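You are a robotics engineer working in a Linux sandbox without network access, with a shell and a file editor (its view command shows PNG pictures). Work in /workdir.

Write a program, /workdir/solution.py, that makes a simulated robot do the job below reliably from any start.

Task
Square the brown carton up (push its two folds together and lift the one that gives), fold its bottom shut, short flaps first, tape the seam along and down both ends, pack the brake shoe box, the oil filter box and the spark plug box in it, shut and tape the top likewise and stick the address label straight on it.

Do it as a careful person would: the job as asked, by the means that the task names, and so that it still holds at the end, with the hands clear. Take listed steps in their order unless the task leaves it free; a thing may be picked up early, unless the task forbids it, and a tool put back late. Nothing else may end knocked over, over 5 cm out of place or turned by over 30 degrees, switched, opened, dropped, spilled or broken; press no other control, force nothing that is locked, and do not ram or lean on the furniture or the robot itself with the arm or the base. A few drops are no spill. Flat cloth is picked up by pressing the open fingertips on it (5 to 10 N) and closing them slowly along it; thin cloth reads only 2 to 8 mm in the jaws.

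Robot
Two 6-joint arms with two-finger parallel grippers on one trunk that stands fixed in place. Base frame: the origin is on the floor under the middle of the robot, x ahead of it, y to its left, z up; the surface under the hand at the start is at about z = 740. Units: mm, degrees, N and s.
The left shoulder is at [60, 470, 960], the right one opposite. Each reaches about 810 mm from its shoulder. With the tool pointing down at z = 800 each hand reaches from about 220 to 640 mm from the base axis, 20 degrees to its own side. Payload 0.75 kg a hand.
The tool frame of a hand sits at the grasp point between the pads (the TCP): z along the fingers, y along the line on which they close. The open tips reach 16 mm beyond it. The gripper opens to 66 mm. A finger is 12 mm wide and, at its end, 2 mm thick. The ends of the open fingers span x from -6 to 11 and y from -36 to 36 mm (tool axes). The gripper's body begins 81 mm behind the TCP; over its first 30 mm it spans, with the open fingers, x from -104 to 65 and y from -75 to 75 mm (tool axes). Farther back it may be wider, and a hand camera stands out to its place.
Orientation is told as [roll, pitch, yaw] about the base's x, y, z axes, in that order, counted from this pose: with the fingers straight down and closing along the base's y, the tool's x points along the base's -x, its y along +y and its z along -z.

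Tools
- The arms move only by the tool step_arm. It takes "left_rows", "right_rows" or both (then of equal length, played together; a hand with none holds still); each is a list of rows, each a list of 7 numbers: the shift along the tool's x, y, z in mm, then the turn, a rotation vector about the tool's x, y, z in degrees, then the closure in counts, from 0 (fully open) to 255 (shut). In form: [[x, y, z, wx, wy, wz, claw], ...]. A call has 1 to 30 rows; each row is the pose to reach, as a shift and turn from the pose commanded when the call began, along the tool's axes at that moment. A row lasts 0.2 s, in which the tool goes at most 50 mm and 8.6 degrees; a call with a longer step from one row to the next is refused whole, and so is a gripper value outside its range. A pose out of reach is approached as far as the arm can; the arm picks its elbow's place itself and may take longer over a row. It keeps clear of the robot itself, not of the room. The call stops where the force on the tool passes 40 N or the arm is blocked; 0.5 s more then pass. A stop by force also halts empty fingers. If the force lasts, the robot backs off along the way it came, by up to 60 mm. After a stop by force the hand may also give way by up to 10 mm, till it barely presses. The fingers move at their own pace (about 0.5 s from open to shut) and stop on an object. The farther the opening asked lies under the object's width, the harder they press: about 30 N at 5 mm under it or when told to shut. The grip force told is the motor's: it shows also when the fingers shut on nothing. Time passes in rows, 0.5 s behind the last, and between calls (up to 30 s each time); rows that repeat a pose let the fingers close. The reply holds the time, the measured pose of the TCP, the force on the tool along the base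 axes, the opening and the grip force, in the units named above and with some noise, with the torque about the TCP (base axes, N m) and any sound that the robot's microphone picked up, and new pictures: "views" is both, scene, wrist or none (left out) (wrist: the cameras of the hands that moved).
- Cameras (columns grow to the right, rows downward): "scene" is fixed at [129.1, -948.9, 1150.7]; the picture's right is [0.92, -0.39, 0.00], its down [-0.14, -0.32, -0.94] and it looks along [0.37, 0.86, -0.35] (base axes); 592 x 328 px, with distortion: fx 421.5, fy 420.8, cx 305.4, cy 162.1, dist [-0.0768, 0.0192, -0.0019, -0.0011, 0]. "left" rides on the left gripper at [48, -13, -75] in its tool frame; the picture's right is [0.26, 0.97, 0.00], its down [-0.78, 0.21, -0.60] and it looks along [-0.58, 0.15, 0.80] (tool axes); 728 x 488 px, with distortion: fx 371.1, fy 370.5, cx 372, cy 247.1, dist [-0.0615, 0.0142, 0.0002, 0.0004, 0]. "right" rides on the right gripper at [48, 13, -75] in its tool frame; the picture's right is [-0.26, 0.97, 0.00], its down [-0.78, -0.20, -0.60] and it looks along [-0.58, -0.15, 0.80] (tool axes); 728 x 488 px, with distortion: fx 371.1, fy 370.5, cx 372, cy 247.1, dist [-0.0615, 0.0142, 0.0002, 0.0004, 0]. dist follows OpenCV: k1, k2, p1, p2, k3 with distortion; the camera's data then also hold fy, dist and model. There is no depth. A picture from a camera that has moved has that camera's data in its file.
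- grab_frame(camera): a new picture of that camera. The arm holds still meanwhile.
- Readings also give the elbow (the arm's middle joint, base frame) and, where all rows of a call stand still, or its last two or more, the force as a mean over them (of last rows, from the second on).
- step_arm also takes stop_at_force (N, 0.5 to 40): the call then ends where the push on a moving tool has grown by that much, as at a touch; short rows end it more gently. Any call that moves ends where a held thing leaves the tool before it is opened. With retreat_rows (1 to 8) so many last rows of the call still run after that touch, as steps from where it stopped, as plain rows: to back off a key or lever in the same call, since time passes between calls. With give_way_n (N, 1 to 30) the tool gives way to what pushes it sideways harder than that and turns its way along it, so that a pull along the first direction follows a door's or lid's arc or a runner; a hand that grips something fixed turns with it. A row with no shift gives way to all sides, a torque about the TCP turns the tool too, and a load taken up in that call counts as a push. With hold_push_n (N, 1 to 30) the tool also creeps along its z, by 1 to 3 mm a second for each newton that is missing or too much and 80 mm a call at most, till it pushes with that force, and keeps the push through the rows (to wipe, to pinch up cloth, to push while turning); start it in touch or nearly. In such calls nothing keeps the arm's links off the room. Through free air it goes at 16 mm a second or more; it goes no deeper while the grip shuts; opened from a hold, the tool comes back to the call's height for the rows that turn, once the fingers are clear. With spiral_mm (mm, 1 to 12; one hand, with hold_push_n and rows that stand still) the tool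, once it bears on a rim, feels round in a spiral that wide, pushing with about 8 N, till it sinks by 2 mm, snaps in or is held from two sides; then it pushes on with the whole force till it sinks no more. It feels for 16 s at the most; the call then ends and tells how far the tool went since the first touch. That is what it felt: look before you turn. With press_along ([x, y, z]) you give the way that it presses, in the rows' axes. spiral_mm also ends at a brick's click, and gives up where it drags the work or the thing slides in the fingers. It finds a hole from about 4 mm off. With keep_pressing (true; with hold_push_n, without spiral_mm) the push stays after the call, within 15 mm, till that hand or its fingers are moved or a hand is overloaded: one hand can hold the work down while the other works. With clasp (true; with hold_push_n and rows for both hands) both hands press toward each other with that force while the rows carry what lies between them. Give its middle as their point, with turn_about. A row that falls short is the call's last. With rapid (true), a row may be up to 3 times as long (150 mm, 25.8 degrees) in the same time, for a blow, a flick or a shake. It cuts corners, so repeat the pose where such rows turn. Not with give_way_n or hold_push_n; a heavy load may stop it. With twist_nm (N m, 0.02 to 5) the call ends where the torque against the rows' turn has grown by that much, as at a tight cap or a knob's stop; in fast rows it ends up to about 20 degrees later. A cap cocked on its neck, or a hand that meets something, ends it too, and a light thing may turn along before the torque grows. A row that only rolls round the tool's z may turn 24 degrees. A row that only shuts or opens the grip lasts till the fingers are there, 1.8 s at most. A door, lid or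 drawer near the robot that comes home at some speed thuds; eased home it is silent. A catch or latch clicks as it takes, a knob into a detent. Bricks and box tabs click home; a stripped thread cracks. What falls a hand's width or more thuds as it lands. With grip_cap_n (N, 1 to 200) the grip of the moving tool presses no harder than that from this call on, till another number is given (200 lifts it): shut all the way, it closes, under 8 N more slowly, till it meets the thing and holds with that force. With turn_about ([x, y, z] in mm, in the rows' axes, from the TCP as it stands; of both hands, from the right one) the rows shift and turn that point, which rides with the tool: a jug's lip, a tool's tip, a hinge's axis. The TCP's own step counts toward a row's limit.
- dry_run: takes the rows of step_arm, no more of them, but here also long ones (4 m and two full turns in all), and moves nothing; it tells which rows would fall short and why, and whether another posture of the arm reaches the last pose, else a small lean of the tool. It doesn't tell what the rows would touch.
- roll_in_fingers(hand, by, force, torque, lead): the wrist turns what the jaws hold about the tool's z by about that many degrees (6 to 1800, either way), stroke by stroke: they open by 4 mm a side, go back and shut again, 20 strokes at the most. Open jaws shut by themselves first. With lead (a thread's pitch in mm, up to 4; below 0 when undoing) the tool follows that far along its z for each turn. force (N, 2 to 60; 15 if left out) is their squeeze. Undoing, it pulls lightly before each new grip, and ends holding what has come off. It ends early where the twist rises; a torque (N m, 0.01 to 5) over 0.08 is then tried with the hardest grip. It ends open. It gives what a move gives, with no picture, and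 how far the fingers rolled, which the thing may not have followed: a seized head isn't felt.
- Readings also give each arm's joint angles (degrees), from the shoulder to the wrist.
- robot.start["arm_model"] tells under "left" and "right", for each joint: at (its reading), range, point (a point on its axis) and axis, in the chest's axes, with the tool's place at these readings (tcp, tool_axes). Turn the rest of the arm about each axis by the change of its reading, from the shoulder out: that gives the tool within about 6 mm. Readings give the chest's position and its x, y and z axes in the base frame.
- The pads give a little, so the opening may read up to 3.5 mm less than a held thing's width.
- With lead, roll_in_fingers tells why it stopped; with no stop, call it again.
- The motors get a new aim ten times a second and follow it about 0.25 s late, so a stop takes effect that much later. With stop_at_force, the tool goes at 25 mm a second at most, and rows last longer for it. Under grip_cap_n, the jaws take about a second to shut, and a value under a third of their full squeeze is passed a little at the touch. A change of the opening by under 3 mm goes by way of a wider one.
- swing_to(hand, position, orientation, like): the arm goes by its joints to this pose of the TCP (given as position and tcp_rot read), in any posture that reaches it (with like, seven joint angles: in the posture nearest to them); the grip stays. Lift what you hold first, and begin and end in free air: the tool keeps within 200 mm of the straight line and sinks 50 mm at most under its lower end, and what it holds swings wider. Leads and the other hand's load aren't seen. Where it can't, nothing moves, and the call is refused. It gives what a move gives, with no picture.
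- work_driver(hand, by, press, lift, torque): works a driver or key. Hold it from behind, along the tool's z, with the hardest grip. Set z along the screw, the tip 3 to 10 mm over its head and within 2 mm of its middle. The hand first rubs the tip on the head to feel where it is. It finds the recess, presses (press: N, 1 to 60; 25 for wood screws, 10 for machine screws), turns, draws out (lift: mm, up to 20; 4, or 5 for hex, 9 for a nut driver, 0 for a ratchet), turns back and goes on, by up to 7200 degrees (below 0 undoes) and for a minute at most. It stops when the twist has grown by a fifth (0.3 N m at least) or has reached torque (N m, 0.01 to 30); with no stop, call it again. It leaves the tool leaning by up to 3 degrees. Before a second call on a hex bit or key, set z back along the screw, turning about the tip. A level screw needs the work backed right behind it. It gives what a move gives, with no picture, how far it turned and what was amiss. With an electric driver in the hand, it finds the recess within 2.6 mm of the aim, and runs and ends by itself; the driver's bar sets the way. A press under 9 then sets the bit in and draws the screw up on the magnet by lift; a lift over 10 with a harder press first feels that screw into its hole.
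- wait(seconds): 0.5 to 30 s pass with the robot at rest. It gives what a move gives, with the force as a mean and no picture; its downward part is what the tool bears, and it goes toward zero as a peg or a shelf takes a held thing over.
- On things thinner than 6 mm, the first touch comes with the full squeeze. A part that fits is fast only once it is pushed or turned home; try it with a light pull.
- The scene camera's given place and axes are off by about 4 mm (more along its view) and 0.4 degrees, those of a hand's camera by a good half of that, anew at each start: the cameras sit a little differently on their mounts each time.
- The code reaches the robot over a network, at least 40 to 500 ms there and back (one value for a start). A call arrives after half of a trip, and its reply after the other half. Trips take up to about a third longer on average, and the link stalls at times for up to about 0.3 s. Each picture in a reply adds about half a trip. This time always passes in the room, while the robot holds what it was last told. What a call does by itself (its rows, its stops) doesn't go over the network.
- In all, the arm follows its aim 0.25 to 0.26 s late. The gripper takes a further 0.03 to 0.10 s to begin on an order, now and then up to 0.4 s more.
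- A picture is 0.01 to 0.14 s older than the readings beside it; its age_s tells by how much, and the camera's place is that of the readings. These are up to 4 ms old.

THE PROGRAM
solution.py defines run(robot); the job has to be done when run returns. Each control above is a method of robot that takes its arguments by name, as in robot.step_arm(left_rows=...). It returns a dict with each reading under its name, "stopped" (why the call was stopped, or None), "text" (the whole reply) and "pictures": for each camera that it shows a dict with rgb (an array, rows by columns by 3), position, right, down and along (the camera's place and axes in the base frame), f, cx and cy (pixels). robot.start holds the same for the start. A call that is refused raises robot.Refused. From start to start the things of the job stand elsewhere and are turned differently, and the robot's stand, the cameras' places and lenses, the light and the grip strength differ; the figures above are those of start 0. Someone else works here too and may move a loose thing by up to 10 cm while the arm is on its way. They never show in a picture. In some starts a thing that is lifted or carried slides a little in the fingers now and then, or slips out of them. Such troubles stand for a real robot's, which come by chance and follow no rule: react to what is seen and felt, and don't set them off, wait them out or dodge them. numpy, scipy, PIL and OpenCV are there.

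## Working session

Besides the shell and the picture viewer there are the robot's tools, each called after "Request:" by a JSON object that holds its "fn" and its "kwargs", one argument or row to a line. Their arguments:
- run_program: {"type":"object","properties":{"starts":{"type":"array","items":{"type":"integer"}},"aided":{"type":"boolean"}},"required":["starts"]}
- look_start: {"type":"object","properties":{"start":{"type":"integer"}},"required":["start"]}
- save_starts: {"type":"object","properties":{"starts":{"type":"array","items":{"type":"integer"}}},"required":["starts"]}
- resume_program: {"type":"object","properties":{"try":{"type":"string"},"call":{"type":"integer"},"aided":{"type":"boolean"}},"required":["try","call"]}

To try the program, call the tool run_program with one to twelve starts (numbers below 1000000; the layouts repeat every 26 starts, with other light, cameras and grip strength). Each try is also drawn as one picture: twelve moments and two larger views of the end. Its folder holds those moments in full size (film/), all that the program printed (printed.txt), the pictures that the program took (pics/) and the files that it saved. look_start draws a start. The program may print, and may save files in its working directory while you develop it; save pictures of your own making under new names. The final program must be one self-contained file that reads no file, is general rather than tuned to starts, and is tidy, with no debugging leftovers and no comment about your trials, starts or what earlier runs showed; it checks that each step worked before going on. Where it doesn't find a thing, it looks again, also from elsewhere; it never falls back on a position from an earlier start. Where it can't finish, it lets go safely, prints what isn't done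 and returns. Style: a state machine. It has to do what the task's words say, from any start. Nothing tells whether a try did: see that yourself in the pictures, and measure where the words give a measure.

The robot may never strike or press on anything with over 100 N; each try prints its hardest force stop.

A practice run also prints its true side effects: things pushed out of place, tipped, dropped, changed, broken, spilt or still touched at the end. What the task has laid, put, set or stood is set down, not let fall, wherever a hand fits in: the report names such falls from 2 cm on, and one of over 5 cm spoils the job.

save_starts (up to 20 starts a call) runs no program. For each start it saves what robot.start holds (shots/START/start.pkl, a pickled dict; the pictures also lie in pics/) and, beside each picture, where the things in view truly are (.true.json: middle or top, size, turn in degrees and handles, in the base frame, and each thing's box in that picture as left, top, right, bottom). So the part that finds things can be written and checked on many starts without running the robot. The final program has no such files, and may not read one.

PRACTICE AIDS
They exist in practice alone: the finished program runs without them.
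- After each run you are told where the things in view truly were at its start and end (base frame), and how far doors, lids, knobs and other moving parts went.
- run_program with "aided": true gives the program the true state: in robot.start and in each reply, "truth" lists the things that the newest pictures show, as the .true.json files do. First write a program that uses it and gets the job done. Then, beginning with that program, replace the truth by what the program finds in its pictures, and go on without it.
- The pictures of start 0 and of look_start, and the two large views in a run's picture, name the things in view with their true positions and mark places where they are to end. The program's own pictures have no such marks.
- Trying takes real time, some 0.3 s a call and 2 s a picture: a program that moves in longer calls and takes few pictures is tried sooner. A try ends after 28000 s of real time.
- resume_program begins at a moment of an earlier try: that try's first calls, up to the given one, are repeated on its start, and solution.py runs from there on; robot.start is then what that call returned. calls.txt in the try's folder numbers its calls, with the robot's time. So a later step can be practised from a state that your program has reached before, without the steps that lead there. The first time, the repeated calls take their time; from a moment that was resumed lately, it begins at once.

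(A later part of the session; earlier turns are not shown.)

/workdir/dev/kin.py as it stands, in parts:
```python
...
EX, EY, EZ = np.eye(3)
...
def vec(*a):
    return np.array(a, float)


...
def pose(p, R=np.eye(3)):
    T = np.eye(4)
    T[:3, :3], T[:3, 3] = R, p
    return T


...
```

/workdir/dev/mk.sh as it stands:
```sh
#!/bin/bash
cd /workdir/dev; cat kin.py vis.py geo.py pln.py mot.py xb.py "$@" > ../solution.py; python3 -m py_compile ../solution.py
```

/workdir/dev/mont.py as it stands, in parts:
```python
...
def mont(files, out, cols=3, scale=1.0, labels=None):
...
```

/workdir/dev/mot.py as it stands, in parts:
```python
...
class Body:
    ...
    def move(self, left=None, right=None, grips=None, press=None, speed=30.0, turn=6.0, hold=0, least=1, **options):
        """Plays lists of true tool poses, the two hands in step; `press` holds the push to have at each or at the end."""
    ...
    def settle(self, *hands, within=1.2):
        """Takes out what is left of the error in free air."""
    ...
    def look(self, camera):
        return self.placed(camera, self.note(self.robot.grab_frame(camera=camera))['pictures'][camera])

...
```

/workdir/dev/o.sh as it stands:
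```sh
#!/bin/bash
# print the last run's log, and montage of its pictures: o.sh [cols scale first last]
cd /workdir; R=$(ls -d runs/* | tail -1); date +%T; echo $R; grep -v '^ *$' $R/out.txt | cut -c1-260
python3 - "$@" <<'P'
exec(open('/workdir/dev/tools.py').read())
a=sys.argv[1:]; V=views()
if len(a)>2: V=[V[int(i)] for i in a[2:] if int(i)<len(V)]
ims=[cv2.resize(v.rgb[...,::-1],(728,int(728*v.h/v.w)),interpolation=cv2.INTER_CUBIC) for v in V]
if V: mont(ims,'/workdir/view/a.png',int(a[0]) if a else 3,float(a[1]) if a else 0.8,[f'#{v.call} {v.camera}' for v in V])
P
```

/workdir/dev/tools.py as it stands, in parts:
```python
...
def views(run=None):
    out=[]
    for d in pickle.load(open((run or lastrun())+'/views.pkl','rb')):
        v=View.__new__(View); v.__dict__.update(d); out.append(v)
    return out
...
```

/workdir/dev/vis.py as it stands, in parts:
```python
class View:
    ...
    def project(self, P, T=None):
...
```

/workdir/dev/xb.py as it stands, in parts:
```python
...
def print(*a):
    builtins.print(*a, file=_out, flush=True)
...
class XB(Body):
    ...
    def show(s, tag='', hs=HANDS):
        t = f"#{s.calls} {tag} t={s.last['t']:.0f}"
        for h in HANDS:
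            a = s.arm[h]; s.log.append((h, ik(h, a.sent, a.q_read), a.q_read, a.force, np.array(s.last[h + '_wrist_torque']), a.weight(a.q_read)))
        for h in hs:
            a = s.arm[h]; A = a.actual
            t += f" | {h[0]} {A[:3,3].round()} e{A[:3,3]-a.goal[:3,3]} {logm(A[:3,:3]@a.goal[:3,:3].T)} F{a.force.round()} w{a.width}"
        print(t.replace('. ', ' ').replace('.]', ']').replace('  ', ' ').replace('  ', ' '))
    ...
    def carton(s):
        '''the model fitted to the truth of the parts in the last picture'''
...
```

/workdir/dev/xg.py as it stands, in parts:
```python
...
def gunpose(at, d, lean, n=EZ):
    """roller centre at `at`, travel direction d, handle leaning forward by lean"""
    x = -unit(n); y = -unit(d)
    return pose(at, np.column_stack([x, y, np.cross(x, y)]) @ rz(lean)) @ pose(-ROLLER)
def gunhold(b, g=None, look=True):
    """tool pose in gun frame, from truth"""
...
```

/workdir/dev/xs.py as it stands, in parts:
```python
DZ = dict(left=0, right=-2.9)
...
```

Request:
{"fn": "resume_program", "kwargs": {
  "try": "034_start11",
  "call": 149,
  "aided": true
}}

```text
start 11: the program ran to its end; ended at 273 s after 9 calls; force stops 0; side effects: pk gun is still touched; picture: runs/035_start11/film.png
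truly, at the start (base frame, mm): brown carton middle [440.0, -25.0, 742.0], turned -90.0 degrees; brake shoe box middle [375.0, 225.0, 757.0], turned 0.0 degrees; brown carton inside top [395.0, -25.0, 818.0], turned -90.0 degrees; oil filter box middle [446.0, 360.0, 760.0], turned 148.0 degrees; spark plug box middle [341.0, 160.0, 752.0], turned 167.0 degrees; address label middle [545.0, 220.0, 815.0], turned -90.0 degrees; brown carton front bottom flap middle [351.0, -25.0, 742.0], turned to 0.0 degrees (shut 90.0, open 0.0); brown carton back bottom flap middle [351.0, -175.0, 751.0], turned to 0.0 degrees (shut 90.0, open 0.0); brown carton left bottom flap middle [355.0, 10.0, 748.0], turned to 0.0 degrees (shut 90.0, open 0.0); brown carton back wall middle [440.0, -175.0, 751.0], turned to 178.0 degrees (shut 90.0, open 0.0); brown carton left wall middle [440.0, 10.0, 748.0], turned to 2.0 degrees (shut 90.0, open 0.0); label feeder middle [571.0, 220.0, 777.0], turned -90.0 degrees; brown carton front top flap middle [529.0, -25.0, 742.0], turned to 0.0 degrees (shut 90.0, open 0.0); brown carton left top flap middle [525.0, 10.0, 748.0], turned to 0.0 degrees (shut 90.0, open 0.0); brown carton back top flap middle [529.0, -175.0, 751.0], turned to 0.0 degrees (shut 90.0, open 0.0); red tape gun middle [464.0, -426.0, 769.0], turned 10.0 degrees
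truly, at the end (base frame, mm): brown carton middle [384.0, -18.0, 866.0], turned -127.0 degrees; brake shoe box middle [373.0, 231.0, 757.0], turned 2.0 degrees; brown carton inside top [445.0, -64.0, 911.0], turned -127.0 degrees; oil filter box middle [446.0, 360.0, 760.0], turned 148.0 degrees; spark plug box middle [341.0, 160.0, 752.0], turned 167.0 degrees; address label middle [545.0, 220.0, 815.0], turned -90.0 degrees; brown carton right wall middle [377.0, -155.0, 866.0], turned to 88.5 degrees (shut 90.0, open 0.0); brown carton right bottom flap middle [401.0, -125.0, 914.0], turned to 88.2 degrees (shut 90.0, open 0.0); red tape gun middle [371.0, -239.0, 1114.0], turned 55.0 degrees; brown carton front bottom flap middle [408.0, -35.0, 941.0], turned to 51.2 degrees (shut 90.0, open 0.0); brown carton right top flap middle [377.0, -154.0, 782.0], turned to -0.0 degrees (shut 90.0, open 0.0); brown carton back bottom flap middle [481.0, -95.0, 941.0], turned to 51.9 degrees (shut 90.0, open 0.0); brown carton back wall middle [505.0, -113.0, 866.0], turned to 91.5 degrees (shut 90.0, open 0.0); brown carton front top flap middle [385.0, -18.0, 778.0], turned to 1.2 degrees (shut 90.0, open 0.0); brown carton left bottom flap middle [488.0, -6.0, 914.0], turned to 88.2 degrees (shut 90.0, open 0.0); brown carton back top flap middle [505.0, -113.0, 778.0], turned to -0.1 degrees (shut 90.0, open 0.0)
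truly, parts that move: brown carton front bottom flap turns from 90 (shut) to 0 (open) degrees: 0 at the start, 0 to 87.2 on the way, 51.2 at the end; brown carton back bottom flap turns from 90 (shut) to 0 (open) degrees: 0 at the start, 0 to 88.2 on the way, 51.9 at the end; brown carton left bottom flap turns from 90 (shut) to 0 (open) degrees: 0 at the start, 0 to 89.6 on the way, 88.2 at the end; brown carton back wall turns from 90 (shut) to 0 (open) degrees: 178 at the start, 90.6 to 178 on the way, 91.5 at the end; brown carton left wall turns from 90 (shut) to 0 (open) degrees: 2 at the start, 2 to 2 on the way, 2 at the end; brown carton front top flap turns from 90 (shut) to 0 (open) degrees: 0 at the start, -0.1 to 2.1 on the way, 1.2 at the end; brown carton left top flap turns from 90 (shut) to 0 (open) degrees: 0 at the start, 0 to 0 on the way, 0 at the end; brown carton back top flap turns from 90 (shut) to 0 (open) degrees: 0 at the start, -0.4 to 1.2 on the way, -0.1 at the end
```

```bash
cd /workdir; dev/o.sh 2 1.0 1 2 3 4
```

```text
07:38:03
runs/035_start11
#150 up t=259 | r [ 378 -251 1173] e[ 1.9 -2.2 1.9] [-0.2 0.1 -1 ] F[ -6 -4 -10] w21.8
     bB=88 fB=87 lB=90 rB=90 rW=89 carton[401, -67, 866] y-126 t90
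     K [ 462.9 -112.5  866.4] X [-59. -81.  -0.] Y [  -0.    0. -100.] res 0.6
     gun beta 84 play 1.7 tcp [-100.6  -20.9   20.7] roller in K [ 31.9 -99.3   3.9]
TXT heard: rip
     bB=59 fB=61 fT=2 lB=88 rB=88 rW=89 carton[387, -42, 866] y-126 t90
     K [447.8 -88.6 866.5] X [-60. -80.  -0.] Y [  -0.    0. -100.] res 0.6
     bB=52 fB=51 lB=88 rB=88 rW=88 carton[384, -18, 866] y-127 t90
#156 up t=272 | r [ 364 -264 1212] e[-0.6 0.2 1.4] [ 0.2 -0.1 -0.5] F[ 0 2 -9] w21.8
     K [444.5 -65.3 866.4] X [-60. -80.  -0.] Y [  -0.    0. -100.] res 0.7
     gun beta 84 play 1.3 tcp [-100.2  -21.4   20.2] roller in K [  75.9 -140.8   44. ]
```

View /workdir/view/a.png

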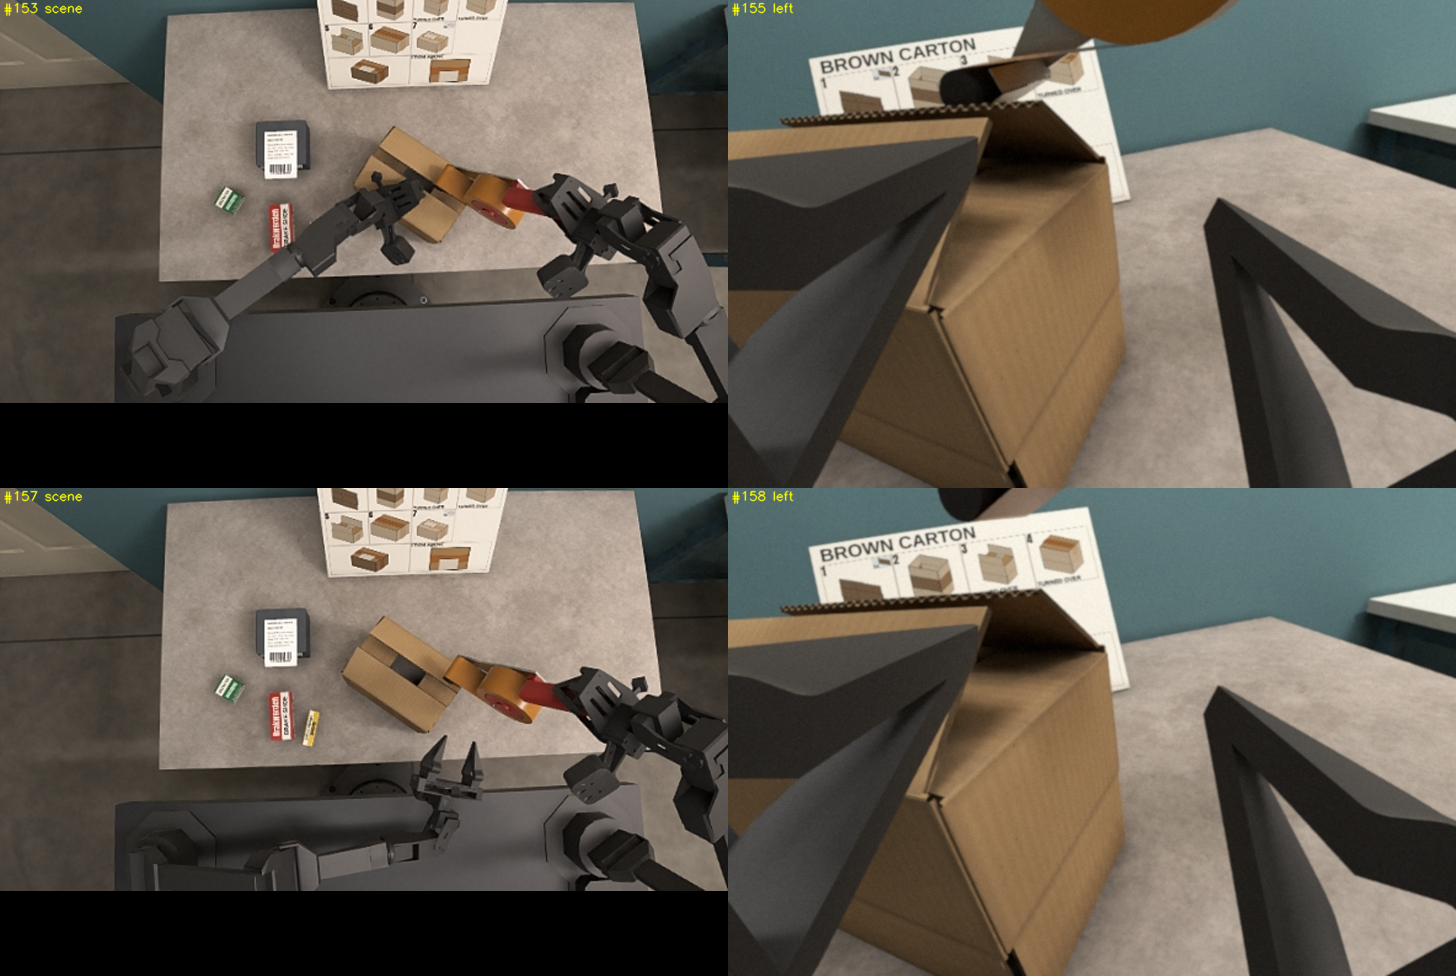

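```bash
cd /workdir/dev
cat > e_a.py <<'E'
def exp(b):
    K = b.K; H = gunhold(b)
    X = K.T[:3, 0]; top = K.T[2, 3] + 52.3
    def at(x, z, lean): return pose([0, 0, DZ['right']]) @ gunpose(vec(*(K.T[:3, 3] + x * X)[:2], top + z), X, lean) @ H
    def rep(t): b.show(t, ['right']); b.look(); b.carton(); return gunhold(b, look=False)
    b.move(right=[at(100, 60, 10), at(35, 45, 30)], speed=10, turn=4); b.settle('right'); H = rep('before'); b.v['H'] = H
    b.move(right=at(35, 14, 30), speed=4); rep('touch')
    for x, z, f in ((35, 8, 5), (35, 2, 8), (55, 2, 8), (75, 2, 8), (95, 2, 8)):
        b.move(right=at(x, z, 30), press=dict(right=-f * EZ), speed=4); rep(f'{x} {z}')
E
python3 ck.py 32 112; ./mk.sh ck_state.py xs.py xc.py xf.py xg.py e_a.py && python3 dry.py 11
cat > zoom.py <<'E'
# zoom.py x y z half scale idx... : crops of the last run's pictures round a point -> view/b.png
exec(open('/workdir/dev/tools.py').read())
a=sys.argv[1:]; V=views(); p=vec(*map(float,a[:3])); h=int(a[3]); s=float(a[4]); ims=[]; n=[]
for v in ([V[int(i)] for i in a[5:]] or V):
    u=v.project(p); x=int(np.clip(u[0],h,v.w-h)); y=int(np.clip(u[1],h,v.h-h))
    ims.append(cv2.resize(v.rgb[y-h:y+h,x-h:x+h,::-1],None,fx=s,fy=s,interpolation=cv2.INTER_CUBIC)); n.append(str(v.call))
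mont(ims,'/workdir/view/b.png',min(len(ims),max(1,int(1900/(2*h*s)))),1.0,n)
E
```

```text
/workdir/runs/032_start11
DRY: ok
```

Request:
{"fn": "resume_program", "kwargs": {
  "try": "032_start11",
  "call": 112,
  "aided": true
}}

```text
start 11: the program ran to its end; ended at 237 s after 19 calls; force stops 0; side effects: carton back bottom is still touched; carton front bottom is still touched; pk gun is still touched; picture: runs/036_start11/film.png
truly, at the start (base frame, mm): brown carton middle [440.0, -25.0, 742.0], turned -90.0 degrees; brake shoe box middle [375.0, 225.0, 757.0], turned 0.0 degrees; brown carton inside top [395.0, -25.0, 818.0], turned -90.0 degrees; oil filter box middle [446.0, 360.0, 760.0], turned 148.0 degrees; spark plug box middle [341.0, 160.0, 752.0], turned 167.0 degrees; address label middle [545.0, 220.0, 815.0], turned -90.0 degrees; brown carton front bottom flap middle [351.0, -25.0, 742.0], turned to 0.0 degrees (shut 90.0, open 0.0); brown carton back bottom flap middle [351.0, -175.0, 751.0], turned to 0.0 degrees (shut 90.0, open 0.0); brown carton left bottom flap middle [355.0, 10.0, 748.0], turned to 0.0 degrees (shut 90.0, open 0.0); brown carton back wall middle [440.0, -175.0, 751.0], turned to 178.0 degrees (shut 90.0, open 0.0); brown carton left wall middle [440.0, 10.0, 748.0], turned to 2.0 degrees (shut 90.0, open 0.0); label feeder middle [571.0, 220.0, 777.0], turned -90.0 degrees; brown carton front top flap middle [529.0, -25.0, 742.0], turned to 0.0 degrees (shut 90.0, open 0.0); brown carton left top flap middle [525.0, 10.0, 748.0], turned to 0.0 degrees (shut 90.0, open 0.0); brown carton back top flap middle [529.0, -175.0, 751.0], turned to 0.0 degrees (shut 90.0, open 0.0); red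 tape gun middle [464.0, -426.0, 769.0], turned 10.0 degrees
truly, at the end (base frame, mm): brown carton middle [388.0, -77.0, 866.0], turned -125.0 degrees; brake shoe box middle [373.0, 231.0, 757.0], turned 2.0 degrees; oil filter box middle [446.0, 360.0, 760.0], turned 148.0 degrees; spark plug box middle [341.0, 160.0, 752.0], turned 167.0 degrees; address label middle [545.0, 220.0, 815.0], turned -90.0 degrees; brown carton front bottom flap middle [419.0, -99.0, 917.0], turned to 89.9 degrees (shut 90.0, open 0.0); brown carton back bottom flap middle [481.0, -145.0, 917.0], turned to 90.3 degrees (shut 90.0, open 0.0); brown carton right bottom flap middle [407.0, -182.0, 913.0], turned to 90.0 degrees (shut 90.0, open 0.0); brown carton left bottom flap middle [492.0, -62.0, 913.0], turned to 90.0 degrees (shut 90.0, open 0.0); brown carton back wall middle [512.0, -168.0, 866.0], turned to 90.9 degrees (shut 90.0, open 0.0); brown carton right wall middle [385.0, -213.0, 866.0], turned to 89.1 degrees (shut 90.0, open 0.0); red tape gun middle [384.0, -218.0, 1075.0], turned 45.0 degrees; brown carton front top flap middle [388.0, -77.0, 778.0], turned to 1.0 degrees (shut 90.0, open 0.0); brown carton right top flap middle [385.0, -213.0, 781.0], turned to -0.0 degrees (shut 90.0, open 0.0); leaflet middle [829.0, -100.0, 873.0], turned -90.0 degrees; label feeder middle [571.0, 220.0, 777.0], turned -90.0 degrees
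truly, parts that move: brown carton front bottom flap turns from 90 (shut) to 0 (open) degrees: 0 at the start, 0 to 90.3 on the way, 89.9 at the end; brown carton back bottom flap turns from 90 (shut) to 0 (open) degrees: 0 at the start, 0 to 90.3 on the way, 90.3 at the end; brown carton left bottom flap turns from 90 (shut) to 0 (open) degrees: 0 at the start, 0 to 90 on the way, 90 at the end; brown carton back wall turns from 90 (shut) to 0 (open) degrees: 178 at the start, 90.2 to 178 on the way, 90.9 at the end; brown carton left wall turns from 90 (shut) to 0 (open) degrees: 2 at the start, 2 to 89.8 on the way, 89.4 at the end; brown carton front top flap turns from 90 (shut) to 0 (open) degrees: 0 at the start, -1.2 to 1.4 on the way, 1 at the end; brown carton left top flap turns from 90 (shut) to 0 (open) degrees: 0 at the start, 0 to 0 on the way, 0 at the end; brown carton back top flap turns from 90 (shut) to 0 (open) degrees: 0 at the start, 0 to 0 on the way, 0 at the end
```

```bash
cd /workdir; dev/o.sh 3 0.8; python3 dev/zoom.py 410 -170 920 55 4 3 4 6 7
```

```text
07:41:46
runs/036_start11
     bB=87 fB=86 lB=90 rB=90 carton[387, -77, 866] y-125 t90
     gun beta 84 play -0.6 tcp [-95.7 -20.2  33.2] roller in K [186.6 -18.2 312.8]
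#118 before t=224 | r [ 379 -230 1179] e[ 1.3 -0.3 -2.2] [-0.2 0.6 -0 ] F[ -5 -6 -11] w21.8
     bB=88 fB=87 lB=90 rB=90 carton[387, -76, 866] y-125 t90
     K [ 449.1 -121.8  866.3] X [-58. -81.  -0.] Y [   0.    0. -100.] res 0.8
     gun beta 81 play -1.5 tcp [-98.9 -13.6  31.8] roller in K [ 45.8 -84.2  13.8]
#120 touch t=227 | r [ 381 -229 1159] e[ 1.5 -3.1 2.7] [ 0.1 -0.1 -0.4] F[7 2 6] w21.8
     bB=89 fB=88 lB=90 rB=90 carton[387, -76, 866] y-125 t90
     K [ 449.1 -121.8  866.2] X [-58. -81.  -0.] Y [  -0.    0. -100.] res 0.8
     gun beta 80 play -0.5 tcp [-98.9 -12.2  31.9] roller in K [ 34.8 -67.5  11.6]
TXT heard: rip
#122 35 8 t=228 | r [ 379 -228 1155] e[-0.3 -2.5 3.9] [ 0.6 -0.1 -0.5] F[6 1 7] w21.8
     bB=90 fB=90 lB=90 rB=90 carton[387, -77, 866] y-125 t90
     K [ 449.2 -122.   866.3] X [-58. -82.   0.] Y [  -0.    0. -100.] res 0.9
     gun beta 79 play -0.4 tcp [-99.1 -12.9  32.3] roller in K [ 32.6 -63.7  12.9]
#124 35 2 t=230 | r [ 378 -228 1153] e[-1.4 -1.8 8 ] [ 1.1 -0.4 -0.3] F[3 0 6] w21.8
     bB=90 fB=90 lB=90 rB=90 carton[388, -77, 866] y-125 t90
     K [ 449.8 -122.2  866.3] X [-58. -81.   0.] Y [  -0.   -0. -100.] res 0.8
     gun beta 77 play 0.3 tcp [-98.2 -12.5  33.3] roller in K [ 28.7 -64.6  14.5]
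#126 55 2 t=232 | r [ 365 -238 1150] e[-2.6 4.1 4.9] [ 1 -0.2 0.6] F[5 4 6] w21.8
     K [ 449.8 -122.2  866.3] X [-58. -81.   0.] Y [  -0.   -0. -100.] res 0.8
     gun beta 75 play 2.0 tcp [-97.5 -11.8  33.3] roller in K [ 39.7 -64.9  17.5]
#128 75 2 t=234 | r [ 353 -253 1149] e[-2.6 5.3 4.6] [ 1.2 -0.3 0.7] F[5 4 6] w21.8
     K [ 449.8 -122.2  866.3] X [-58. -81.   0.] Y [  -0.   -0. -100.] res 0.8
     gun beta 75 play 2.6 tcp [-98.1 -11.7  32.9] roller in K [ 55.5 -65.4  16. ]
#130 95 2 t=236 | r [ 342 -269 1149] e[-2.9 5.3 4.2] [ 1.3 -0.4 0.9] F[4 3 6] w21.9
     K [ 449.8 -122.2  866.3] X [-58. -81.   0.] Y [  -0.   -0. -100.] res 0.8
     gun beta 75 play 2.1 tcp [-98.7 -12.3  33.1] roller in K [ 76.6 -64.1  15.6]
```

View /workdir/view/b.png

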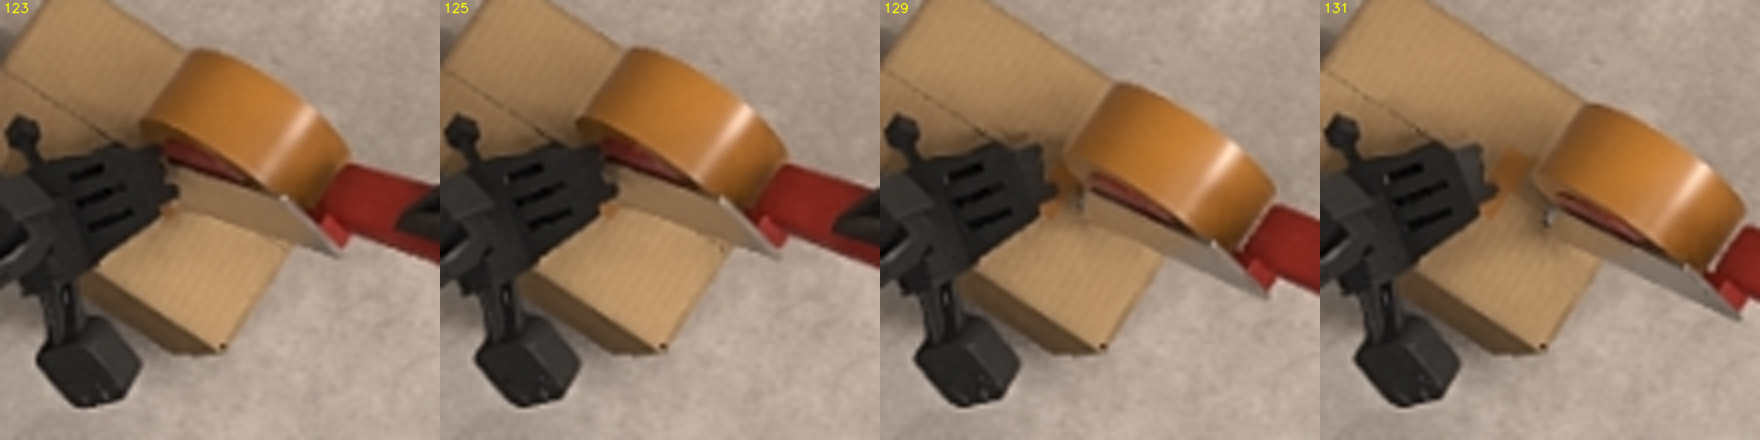

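```bash
cd /workdir/dev
cat > e_a.py <<'E'
def exp(b):
    K = b.K; H = b.v['H']
    X = K.T[:3, 0]; top = K.T[2, 3] + 52.3
    def at(x, z, lean): return pose([0, 0, DZ['right']]) @ gunpose(vec(*(K.T[:3, 3] + x * X)[:2], top + z), X, lean) @ H
    def rep(t): b.show(t, ['right']); b.look(); return gunhold(b, look=False)
    b.move(right=[at(35, 50, 40), at(35, 50, 56)], speed=10, turn=3); b.settle('right'); H = rep('before'); b.v['H'] = H
    for x, z in ((35, 16), (35, 10), (35, 2), (50, 2), (65, 2), (80, 2), (95, 2)):
        b.move(right=at(x, z, 56), speed=4); rep(f'{x} {z}')
E
python3 ck.py 36 119; ./mk.sh ck_state.py xs.py xc.py xf.py xg.py e_a.py && python3 dry.py 11
```

```text
/workdir/runs/036_start11
DRY: ok
```

Request:
{"fn": "resume_program", "kwargs": {
  "try": "036_start11",
  "call": 119,
  "aided": true
}}

```text
start 11: the program ran to its end; ended at 245 s after 19 calls; force stops 0; side effects: carton back bottom is still touched; pk gun is still touched; picture: runs/037_start11/film.png
truly, at the start (base frame, mm): brown carton middle [440.0, -25.0, 742.0], turned -90.0 degrees; brake shoe box middle [375.0, 225.0, 757.0], turned 0.0 degrees; brown carton inside top [395.0, -25.0, 818.0], turned -90.0 degrees; oil filter box middle [446.0, 360.0, 760.0], turned 148.0 degrees; spark plug box middle [341.0, 160.0, 752.0], turned 167.0 degrees; address label middle [545.0, 220.0, 815.0], turned -90.0 degrees; brown carton front bottom flap middle [351.0, -25.0, 742.0], turned to 0.0 degrees (shut 90.0, open 0.0); brown carton back bottom flap middle [351.0, -175.0, 751.0], turned to 0.0 degrees (shut 90.0, open 0.0); brown carton left bottom flap middle [355.0, 10.0, 748.0], turned to 0.0 degrees (shut 90.0, open 0.0); brown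 carton back wall middle [440.0, -175.0, 751.0], turned to 178.0 degrees (shut 90.0, open 0.0); brown carton left wall middle [440.0, 10.0, 748.0], turned to 2.0 degrees (shut 90.0, open 0.0); label feeder middle [571.0, 220.0, 777.0], turned -90.0 degrees; brown carton front top flap middle [529.0, -25.0, 742.0], turned to 0.0 degrees (shut 90.0, open 0.0); brown carton left top flap middle [525.0, 10.0, 748.0], turned to 0.0 degrees (shut 90.0, open 0.0); brown carton back top flap middle [529.0, -175.0, 751.0], turned to 0.0 degrees (shut 90.0, open 0.0); red tape gun middle [464.0, -426.0, 769.0], turned 10.0 degrees
truly, at the end (base frame, mm): brown carton middle [387.0, -76.0, 866.0], turned -126.0 degrees; brake shoe box middle [373.0, 231.0, 757.0], turned 2.0 degrees; brown carton inside top [450.0, -121.0, 911.0], turned -126.0 degrees; oil filter box middle [446.0, 360.0, 760.0], turned 148.0 degrees; spark plug box middle [341.0, 160.0, 752.0], turned 167.0 degrees; address label middle [545.0, 220.0, 815.0], turned -90.0 degrees; brown carton front bottom flap middle [419.0, -98.0, 918.0], turned to 88.6 degrees (shut 90.0, open 0.0); brown carton back bottom flap middle [480.0, -145.0, 918.0], turned to 89.3 degrees (shut 90.0, open 0.0); brown carton right bottom flap middle [407.0, -182.0, 913.0], turned to 89.7 degrees (shut 90.0, open 0.0); brown carton left bottom flap middle [492.0, -61.0, 913.0], turned to 89.6 degrees (shut 90.0, open 0.0); brown carton back wall middle [511.0, -167.0, 866.0], turned to 90.8 degrees (shut 90.0, open 0.0); brown carton right wall middle [385.0, -213.0, 866.0], turned to 89.2 degrees (shut 90.0, open 0.0); red tape gun middle [346.0, -268.0, 1050.0], turned 54.0 degrees; brown carton front top flap middle [388.0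, -77.0, 778.0], turned to 1.3 degrees (shut 90.0, open 0.0); brown carton back top flap middle [511.0, -167.0, 778.0], turned to 0.5 degrees (shut 90.0, open 0.0); brown carton right top flap middle [384.0, -213.0, 782.0], turned to -0.0 degrees (shut 90.0, open 0.0)
truly, parts that move: brown carton front bottom flap turns from 90 (shut) to 0 (open) degrees: 0 at the start, 0 to 88.6 on the way, 88.6 at the end; brown carton back bottom flap turns from 90 (shut) to 0 (open) degrees: 0 at the start, 0 to 89.3 on the way, 89.3 at the end; brown carton left bottom flap turns from 90 (shut) to 0 (open) degrees: 0 at the start, 0 to 89.6 on the way, 89.6 at the end; brown carton back wall turns from 90 (shut) to 0 (open) degrees: 178 at the start, 90.6 to 178 on the way, 90.8 at the end; brown carton left wall turns from 90 (shut) to 0 (open) degrees: 2 at the start, 2 to 2 on the way, 2 at the end; brown carton front top flap turns from 90 (shut) to 0 (open) degrees: 0 at the start, 0 to 1.4 on the way, 1.3 at the end; brown carton left top flap turns from 90 (shut) to 0 (open) degrees: 0 at the start, 0 to 0 on the way, 0 at the end; brown carton back top flap turns from 90 (shut) to 0 (open) degrees: 0 at the start, 0 to 0.5 on the way, 0.5 at the end
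```

```bash
cd /workdir; dev/o.sh 3 0.8; python3 dev/zoom.py 410 -170 920 55 4 2 4 6 7
```

```text
07:44:21
runs/037_start11
#123 before t=230 | r [ 328 -298 1134] e[ 0.9 -0 3.4] [ 0 -0.7 0.2] F[ 0 -1 -1] w21.8
     bB=88 fB=87 lB=90 rB=90 carton[387, -76, 866] y-125 t90
     gun beta 80 play -1.3 tcp [-99.2 -11.7  33.1] roller in K [  33.2 -103.     4.7]
#125 35 16 t=234 | r [ 330 -298 1101] e[1 0 3.1] [ 0.2 -0.7 -0.1] F[-1 0 0] w21.8
     gun beta 80 play -1.0 tcp [-99.3 -12.   33.5] roller in K [ 31.4 -71.3   3.7]
#127 35 10 t=235 | r [ 330 -297 1097] e[1.9 0.9 5 ] [ 0.6 -0.9 -0.1] F[-1 -1 2] w21.8
     gun beta 80 play -1.5 tcp [-99.3 -12.2  33.5] roller in K [ 30.  -67.3   3.9]
#129 35 2 t=237 | r [ 330 -297 1093] e[1.9 1.1 9.1] [ 1.1 -1.4 0.2] F[-0 0 4] w21.8
     bB=89 fB=88 lB=90 rB=90 carton[387, -76, 866] y-125 t90
     gun beta 80 play -0.9 tcp [-99.2 -11.8  33.4] roller in K [ 26.5 -67.4   2.8]
#131 50 2 t=239 | r [ 322 -309 1093] e[2 1 9.2] [ 1 -1.2 0.3] F[6 2 2] w21.8
     bB=89 fB=89 lB=90 rB=90 carton[387, -76, 866] y-125 t90
     gun beta 80 play -0.6 tcp [-99.2 -11.9  33.9] roller in K [ 41.5 -67.4   2.4]
TXT heard: rip
#133 65 2 t=240 | r [ 312 -321 1092] e[1.3 1.2 7.8] [ 0.6 -1.6 0.7] F[4 1 0] w21.8
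     bB=89 fB=89 lB=90 rB=90 carton[387, -76, 866] y-126 t90
     gun beta 80 play 0.2 tcp [-100.1  -11.5   33.6] roller in K [ 54.2 -67.6   1.4]
#135 80 2 t=243 | r [ 304 -333 1092] e[2 1.7 7.4] [ 0.5 -1.5 0.4] F[5 2 2] w21.8
     gun beta 80 play 0.1 tcp [-99.7 -12.1  34. ] roller in K [ 69.  -67.4   2.6]
#137 95 2 t=244 | r [ 296 -346 1091] e[2 1.2 7.1] [ 0.6 -1.1 0.3] F[6 1 2] w21.8
     gun beta 80 play 0.2 tcp [-100.3  -12.7   33.8] roller in K [ 83.4 -67.4   2.5]
```

View /workdir/view/b.png

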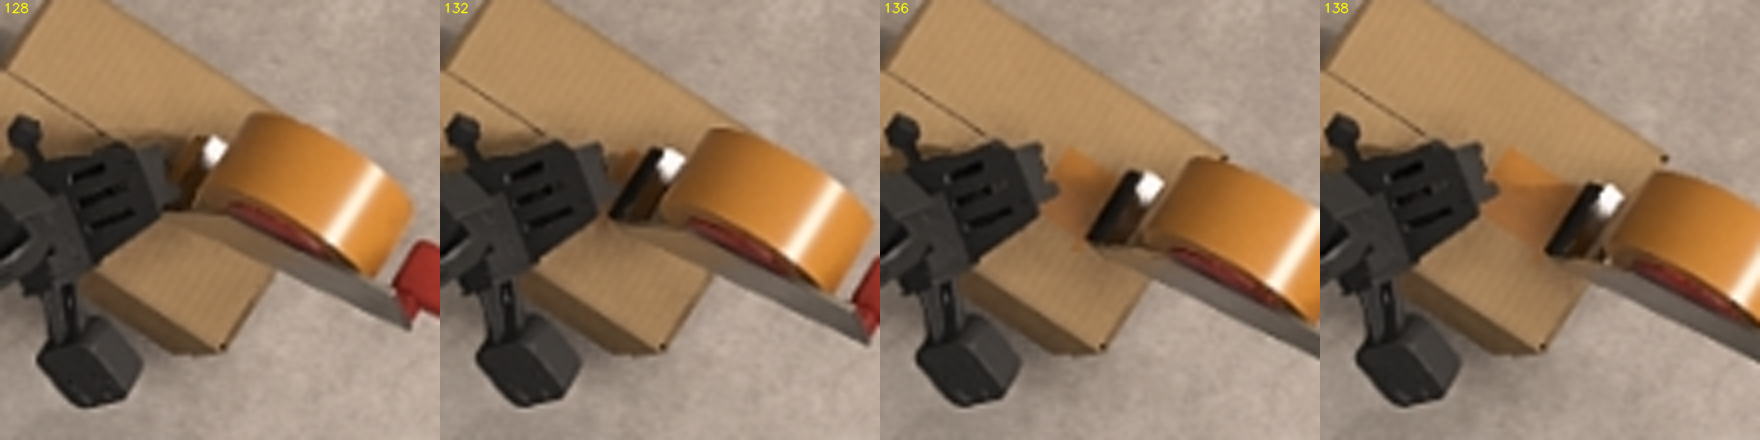

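```bash
cd /workdir/dev
cat > e_a.py <<'E'
def exp(b):
    K = b.K; H = b.v['H']
    X = K.T[:3, 0]; top = K.T[2, 3] + 52.3
    def at(x, z, lean): return pose([0, 0, DZ['right']]) @ gunpose(vec(*(K.T[:3, 3] + x * X)[:2], top + z), X, lean) @ H
    def rep(t): b.show(t, ['right']); b.look(); return gunhold(b, look=False)
    for x, z in ((115, 2), (135, 5), (145, 0), (142, -20), (140, -40), (125, -40), (115, -40)):
        b.move(right=at(x, z, 56), speed=4); rep(f'{x} {z}')
    print(b.right.q)
E
python3 ck.py 37 138; ./mk.sh ck_state.py xs.py xc.py xf.py xg.py e_a.py && python3 dry.py 11; tail -1 /tmp/dry/out.txt
```

```text
/workdir/runs/037_start11
DRY: ok
[-17.2 -35.6 143.2  60.5  75.1  -5.5]
```

Request:
{"fn": "resume_program", "kwargs": {
  "try": "037_start11",
  "call": 138,
  "aided": true
}}

```text
start 11: the program ran to its end; ended at 260 s after 14 calls; force stops 0; side effects: carton back bottom is still touched; pk gun is still touched; carton front bottom is still touched; picture: runs/038_start11/film.png
truly, at the start (base frame, mm): brown carton middle [440.0, -25.0, 742.0], turned -90.0 degrees; brake shoe box middle [375.0, 225.0, 757.0], turned 0.0 degrees; brown carton inside top [395.0, -25.0, 818.0], turned -90.0 degrees; oil filter box middle [446.0, 360.0, 760.0], turned 148.0 degrees; spark plug box middle [341.0, 160.0, 752.0], turned 167.0 degrees; address label middle [545.0, 220.0, 815.0], turned -90.0 degrees; brown carton front bottom flap middle [351.0, -25.0, 742.0], turned to 0.0 degrees (shut 90.0, open 0.0); brown carton back bottom flap middle [351.0, -175.0, 751.0], turned to 0.0 degrees (shut 90.0, open 0.0); brown carton left bottom flap middle [355.0, 10.0, 748.0], turned to 0.0 degrees (shut 90.0,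 open 0.0); brown carton back wall middle [440.0, -175.0, 751.0], turned to 178.0 degrees (shut 90.0, open 0.0); brown carton left wall middle [440.0, 10.0, 748.0], turned to 2.0 degrees (shut 90.0, open 0.0); label feeder middle [571.0, 220.0, 777.0], turned -90.0 degrees; brown carton front top flap middle [529.0, -25.0, 742.0], turned to 0.0 degrees (shut 90.0, open 0.0); brown carton left top flap middle [525.0, 10.0, 748.0], turned to 0.0 degrees (shut 90.0, open 0.0); brown carton back top flap middle [529.0, -175.0, 751.0], turned to 0.0 degrees (shut 90.0, open 0.0); red tape gun middle [464.0, -426.0, 769.0], turned 10.0 degrees
truly, at the end (base frame, mm): brown carton middle [388.0, -76.0, 866.0], turned -125.0 degrees; brake shoe box middle [373.0, 231.0, 757.0], turned 2.0 degrees; brown carton inside top [450.0, -121.0, 911.0], turned -125.0 degrees; oil filter box middle [446.0, 360.0, 760.0], turned 148.0 degrees; spark plug box middle [341.0, 160.0, 752.0], turned 167.0 degrees; address label middle [545.0, 220.0, 815.0], turned -90.0 degrees; brown carton front bottom flap middle [419.0, -98.0, 918.0], turned to 88.5 degrees (shut 90.0, open 0.0); brown carton back bottom flap middle [481.0, -145.0, 917.0], turned to 89.4 degrees (shut 90.0, open 0.0); brown carton right bottom flap middle [407.0, -182.0, 913.0], turned to 89.7 degrees (shut 90.0, open 0.0); brown carton left bottom flap middle [492.0, -61.0, 913.0], turned to 89.7 degrees (shut 90.0, open 0.0); brown carton back wall middle [512.0, -167.0, 866.0], turned to 90.8 degrees (shut 90.0, open 0.0); brown carton right wall middle [385.0, -213.0, 866.0], turned to 89.2 degrees (shut 90.0, open 0.0); red tape gun middle [332.0, -290.0, 991.0], turned 54.0 degrees; brown carton front top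 flap middle [388.0, -77.0, 778.0], turned to 1.2 degrees (shut 90.0, open 0.0); brown carton right top flap middle [385.0, -213.0, 782.0], turned to -0.0 degrees (shut 90.0, open 0.0); leaflet middle [829.0, -100.0, 873.0], turned -90.0 degrees
truly, parts that move: brown carton front bottom flap turns from 90 (shut) to 0 (open) degrees: 0 at the start, 0 to 88.6 on the way, 88.5 at the end; brown carton back bottom flap turns from 90 (shut) to 0 (open) degrees: 0 at the start, 0 to 89.4 on the way, 89.4 at the end; brown carton left bottom flap turns from 90 (shut) to 0 (open) degrees: 0 at the start, 0 to 89.7 on the way, 89.7 at the end; brown carton back wall turns from 90 (shut) to 0 (open) degrees: 178 at the start, 90.8 to 178 on the way, 90.8 at the end; brown carton left wall turns from 90 (shut) to 0 (open) degrees: 2 at the start, 2 to 2 on the way, 2 at the end; brown carton front top flap turns from 90 (shut) to 0 (open) degrees: 0 at the start, 0 to 1.3 on the way, 1.2 at the end; brown carton left top flap turns from 90 (shut) to 0 (open) degrees: 0 at the start, 0 to 0 on the way, 0 at the end; brown carton back top flap turns from 90 (shut) to 0 (open) degrees: 0 at the start, 0 to 0 on the way, 0 at the end
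```

```bash
cd /workdir; dev/o.sh 3 0.8; python3 dev/zoom.py 400 -190 920 55 4 
```

```text
08:15:48
runs/038_start11
#139 115 2 t=247 | r [ 284 -363 1091] e[1.4 0.5 7.2] [ 0.3 -1.5 0.4] F[4 2 2] w21.8
     bB=89 fB=89 lB=90 rB=90 rW=89 carton[387, -76, 866] y-126 t90
     gun beta 80 play 0.3 tcp [-100.4  -12.8   33.7] roller in K [104.2 -67.4   3.2]
#141 135 5 t=249 | r [ 271 -381 1087] e[ 0.6 -1.6 0.1] [-0.3 0.1 0.3] F[ 5 0 -2] w21.8
     bB=89 fB=89 lB=90 rB=90 rW=89 carton[388, -76, 866] y-126 t90
     gun beta 80 play -0.3 tcp [-100.9  -13.3   33.5] roller in K [131.3 -57.2   2.2]
#143 145 0 t=251 | r [ 265 -389 1083] e[ 0.6 -1.8 0.7] [-0.3 -0 0.5] F[ 5 0 -1] w21.8
     bB=89 fB=88 lB=90 rB=90 rW=89 carton[388, -76, 866] y-126 t90
     gun beta 80 play -0.2 tcp [-101.6  -13.8   33.9] roller in K [140.1 -53.5   0.7]
#145 142 -20 t=253 | r [ 268 -387 1065] e[ 2 -1.5 2.7] [ 0.2 -0.5 0.4] F[-0 -1 -0] w21.8
     gun beta 80 play -1.0 tcp [-100.9  -13.8   34.1] roller in K [137.2 -35.2   2.9]
#147 140 -40 t=256 | r [ 271 -385 1045] e[ 3.1 -1.4 2.6] [ 0.1 -0.4 0.2] F[ 0 -3 -0] w21.8
     gun beta 80 play -0.3 tcp [-101.   -14.1   33.7] roller in K [132.6 -17.1   4.1]
#149 125 -40 t=258 | r [ 278 -373 1044] e[ 2 -1.4 1.9] [-0.2 -0.1 -0.1] F[-5 -2 -7] w21.8
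     gun beta 80 play -1.8 tcp [-101.3  -13.9   34.1] roller in K [123.5 -10.1   3.9]
#151 115 -40 t=259 | r [ 284 -365 1043] e[ 1.7 -2.2 0.6] [-0.3 -0.1 -0.1] F[-8 -3 -7] w22.4
     bB=89 fB=88 lB=90 rB=90 rW=89 carton[388, -76, 866] y-125 t90
     gun beta 81 play -5.5 tcp [-102.2  -14.8   33.4] roller in K [124.5   2.4   2.3]
[-17.2 -35.6 143.2  60.5  75.1  -5.5]
```

View /workdir/view/b.png

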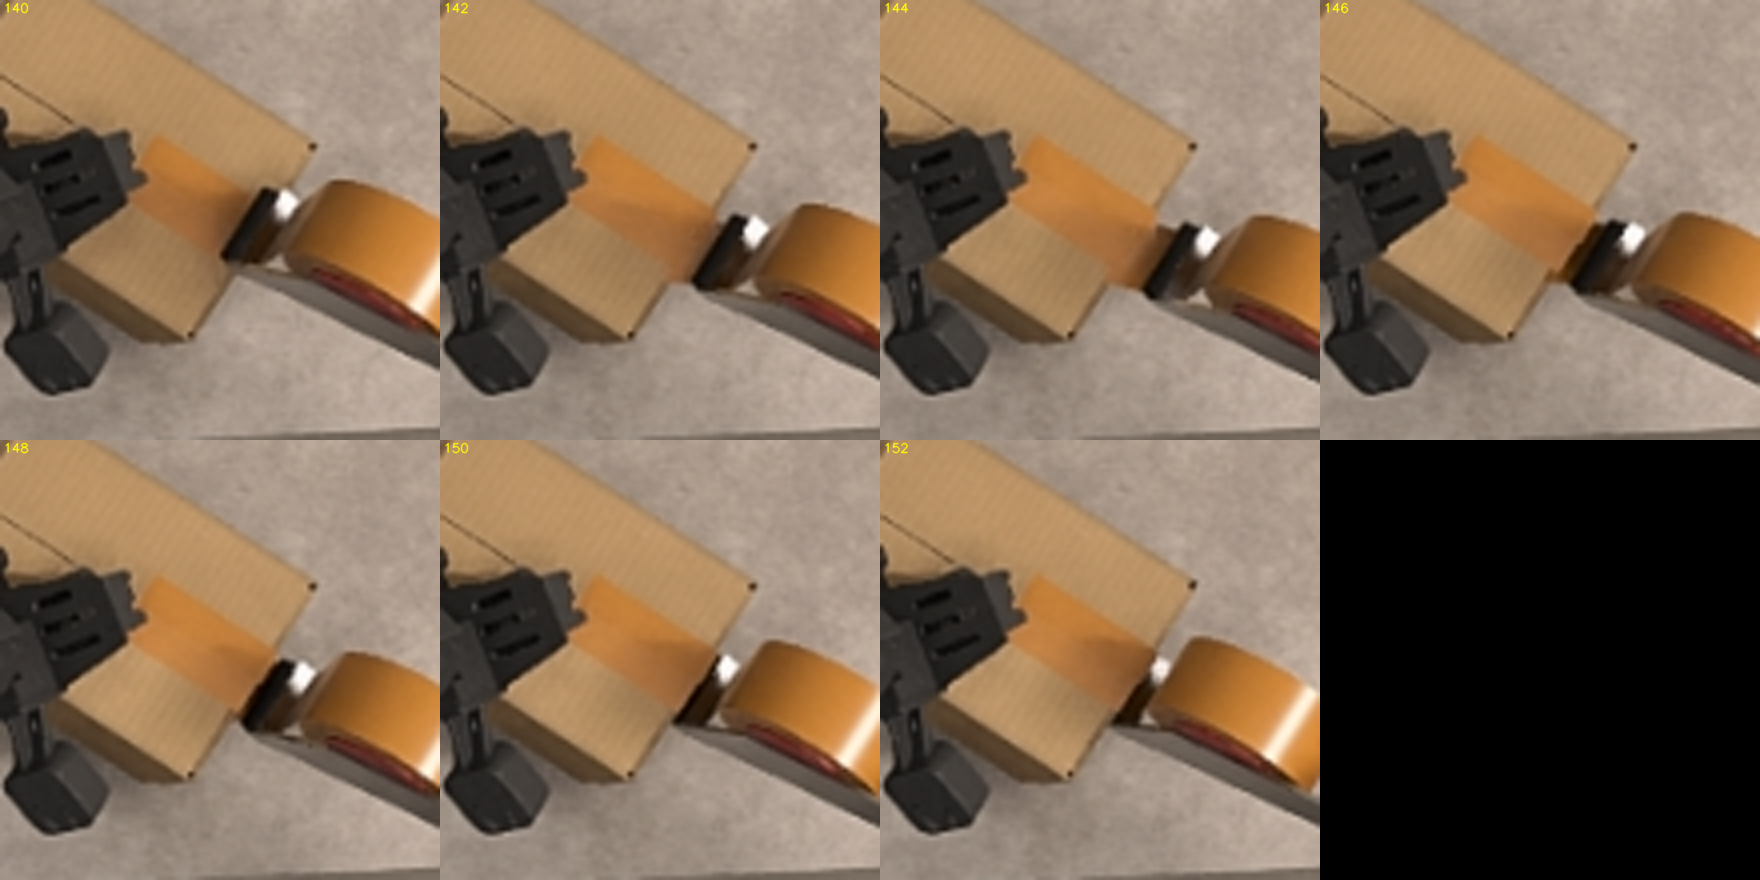

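```bash
cd /workdir/dev
cat > e_a.py <<'E'
def exp(b):
    K = b.K; H = b.v['H']
    X = K.T[:3, 0]; top = K.T[2, 3] + 52.3
    def at(x, z, lean): return pose([0, 0, DZ['right']]) @ gunpose(vec(*(K.T[:3, 3] + x * X)[:2], top + z), X, lean) @ H
    def rep(t): b.show(t, ['right']); b.look(); return gunhold(b, look=False)
    for x, z, l in ((120, -40, 56), (120, -42, 46), (120, -44, 38), (120, -45, 30), (122, -46, 22), (150, -46, 22), (180, -46, 22)):
        b.move(right=at(x, z, l), speed=4, turn=2); rep(f'{x} {z} {l}')
E
python3 ck.py 38 152; ./mk.sh ck_state.py xs.py xc.py xf.py xg.py e_a.py && python3 dry.py 11
```

```text
/workdir/runs/038_start11
DRY: ok
```

Request:
{"fn": "resume_program", "kwargs": {
  "try": "038_start11",
  "call": 152,
  "aided": true
}}

```text
start 11: the program ran to its end; ended at 279 s after 14 calls; force stops 0; side effects: carton back bottom is still touched; pk gun is still touched; carton front bottom is still touched; picture: runs/039_start11/film.png
truly, at the start (base frame, mm): brown carton middle [440.0, -25.0, 742.0], turned -90.0 degrees; brake shoe box middle [375.0, 225.0, 757.0], turned 0.0 degrees; brown carton inside top [395.0, -25.0, 818.0], turned -90.0 degrees; oil filter box middle [446.0, 360.0, 760.0], turned 148.0 degrees; spark plug box middle [341.0, 160.0, 752.0], turned 167.0 degrees; address label middle [545.0, 220.0, 815.0], turned -90.0 degrees; brown carton front bottom flap middle [351.0, -25.0, 742.0], turned to 0.0 degrees (shut 90.0, open 0.0); brown carton back bottom flap middle [351.0, -175.0, 751.0], turned to 0.0 degrees (shut 90.0, open 0.0); brown carton left bottom flap middle [355.0, 10.0, 748.0], turned to 0.0 degrees (shut 90.0, open 0.0); brown carton back wall middle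 [440.0, -175.0, 751.0], turned to 178.0 degrees (shut 90.0, open 0.0); brown carton left wall middle [440.0, 10.0, 748.0], turned to 2.0 degrees (shut 90.0, open 0.0); label feeder middle [571.0, 220.0, 777.0], turned -90.0 degrees; brown carton front top flap middle [529.0, -25.0, 742.0], turned to 0.0 degrees (shut 90.0, open 0.0); brown carton left top flap middle [525.0, 10.0, 748.0], turned to 0.0 degrees (shut 90.0, open 0.0); brown carton back top flap middle [529.0, -175.0, 751.0], turned to 0.0 degrees (shut 90.0, open 0.0); red tape gun middle [464.0, -426.0, 769.0], turned 10.0 degrees
truly, at the end (base frame, mm): brown carton middle [391.0, -74.0, 866.0], turned -125.0 degrees; brake shoe box middle [373.0, 231.0, 757.0], turned 2.0 degrees; brown carton inside top [453.0, -119.0, 911.0], turned -125.0 degrees; oil filter box middle [446.0, 360.0, 760.0], turned 148.0 degrees; spark plug box middle [341.0, 160.0, 752.0], turned 167.0 degrees; address label middle [545.0, 220.0, 815.0], turned -90.0 degrees; brown carton front bottom flap middle [422.0, -96.0, 918.0], turned to 88.4 degrees (shut 90.0, open 0.0); brown carton back bottom flap middle [484.0, -143.0, 917.0], turned to 89.5 degrees (shut 90.0, open 0.0); brown carton right bottom flap middle [410.0, -180.0, 913.0], turned to 89.7 degrees (shut 90.0, open 0.0); brown carton left bottom flap middle [495.0, -59.0, 913.0], turned to 89.7 degrees (shut 90.0, open 0.0); brown carton back wall middle [515.0, -165.0, 866.0], turned to 90.8 degrees (shut 90.0, open 0.0); brown carton right wall middle [388.0, -211.0, 866.0], turned to 89.2 degrees (shut 90.0, open 0.0); red tape gun middle [342.0, -274.0, 1017.0], turned 54.0 degrees; brown carton front top flap middle [391.0, -74.0, 778.0], turned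 to 0.4 degrees (shut 90.0, open 0.0); brown carton right top flap middle [388.0, -211.0, 782.0], turned to -0.0 degrees (shut 90.0, open 0.0); leaflet middle [829.0, -100.0, 873.0], turned -90.0 degrees
truly, parts that move: brown carton front bottom flap turns from 90 (shut) to 0 (open) degrees: 0 at the start, 0 to 88.6 on the way, 88.4 at the end; brown carton back bottom flap turns from 90 (shut) to 0 (open) degrees: 0 at the start, 0 to 89.5 on the way, 89.5 at the end; brown carton left bottom flap turns from 90 (shut) to 0 (open) degrees: 0 at the start, 0 to 89.7 on the way, 89.7 at the end; brown carton back wall turns from 90 (shut) to 0 (open) degrees: 178 at the start, 90.8 to 178 on the way, 90.8 at the end; brown carton left wall turns from 90 (shut) to 0 (open) degrees: 2 at the start, 2 to 2 on the way, 2 at the end; brown carton front top flap turns from 90 (shut) to 0 (open) degrees: 0 at the start, 0 to 1.3 on the way, 0.4 at the end; brown carton left top flap turns from 90 (shut) to 0 (open) degrees: 0 at the start, 0 to 0 on the way, 0 at the end; brown carton back top flap turns from 90 (shut) to 0 (open) degrees: 0 at the start, 0 to 0.8 on the way, 0.8 at the end
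```

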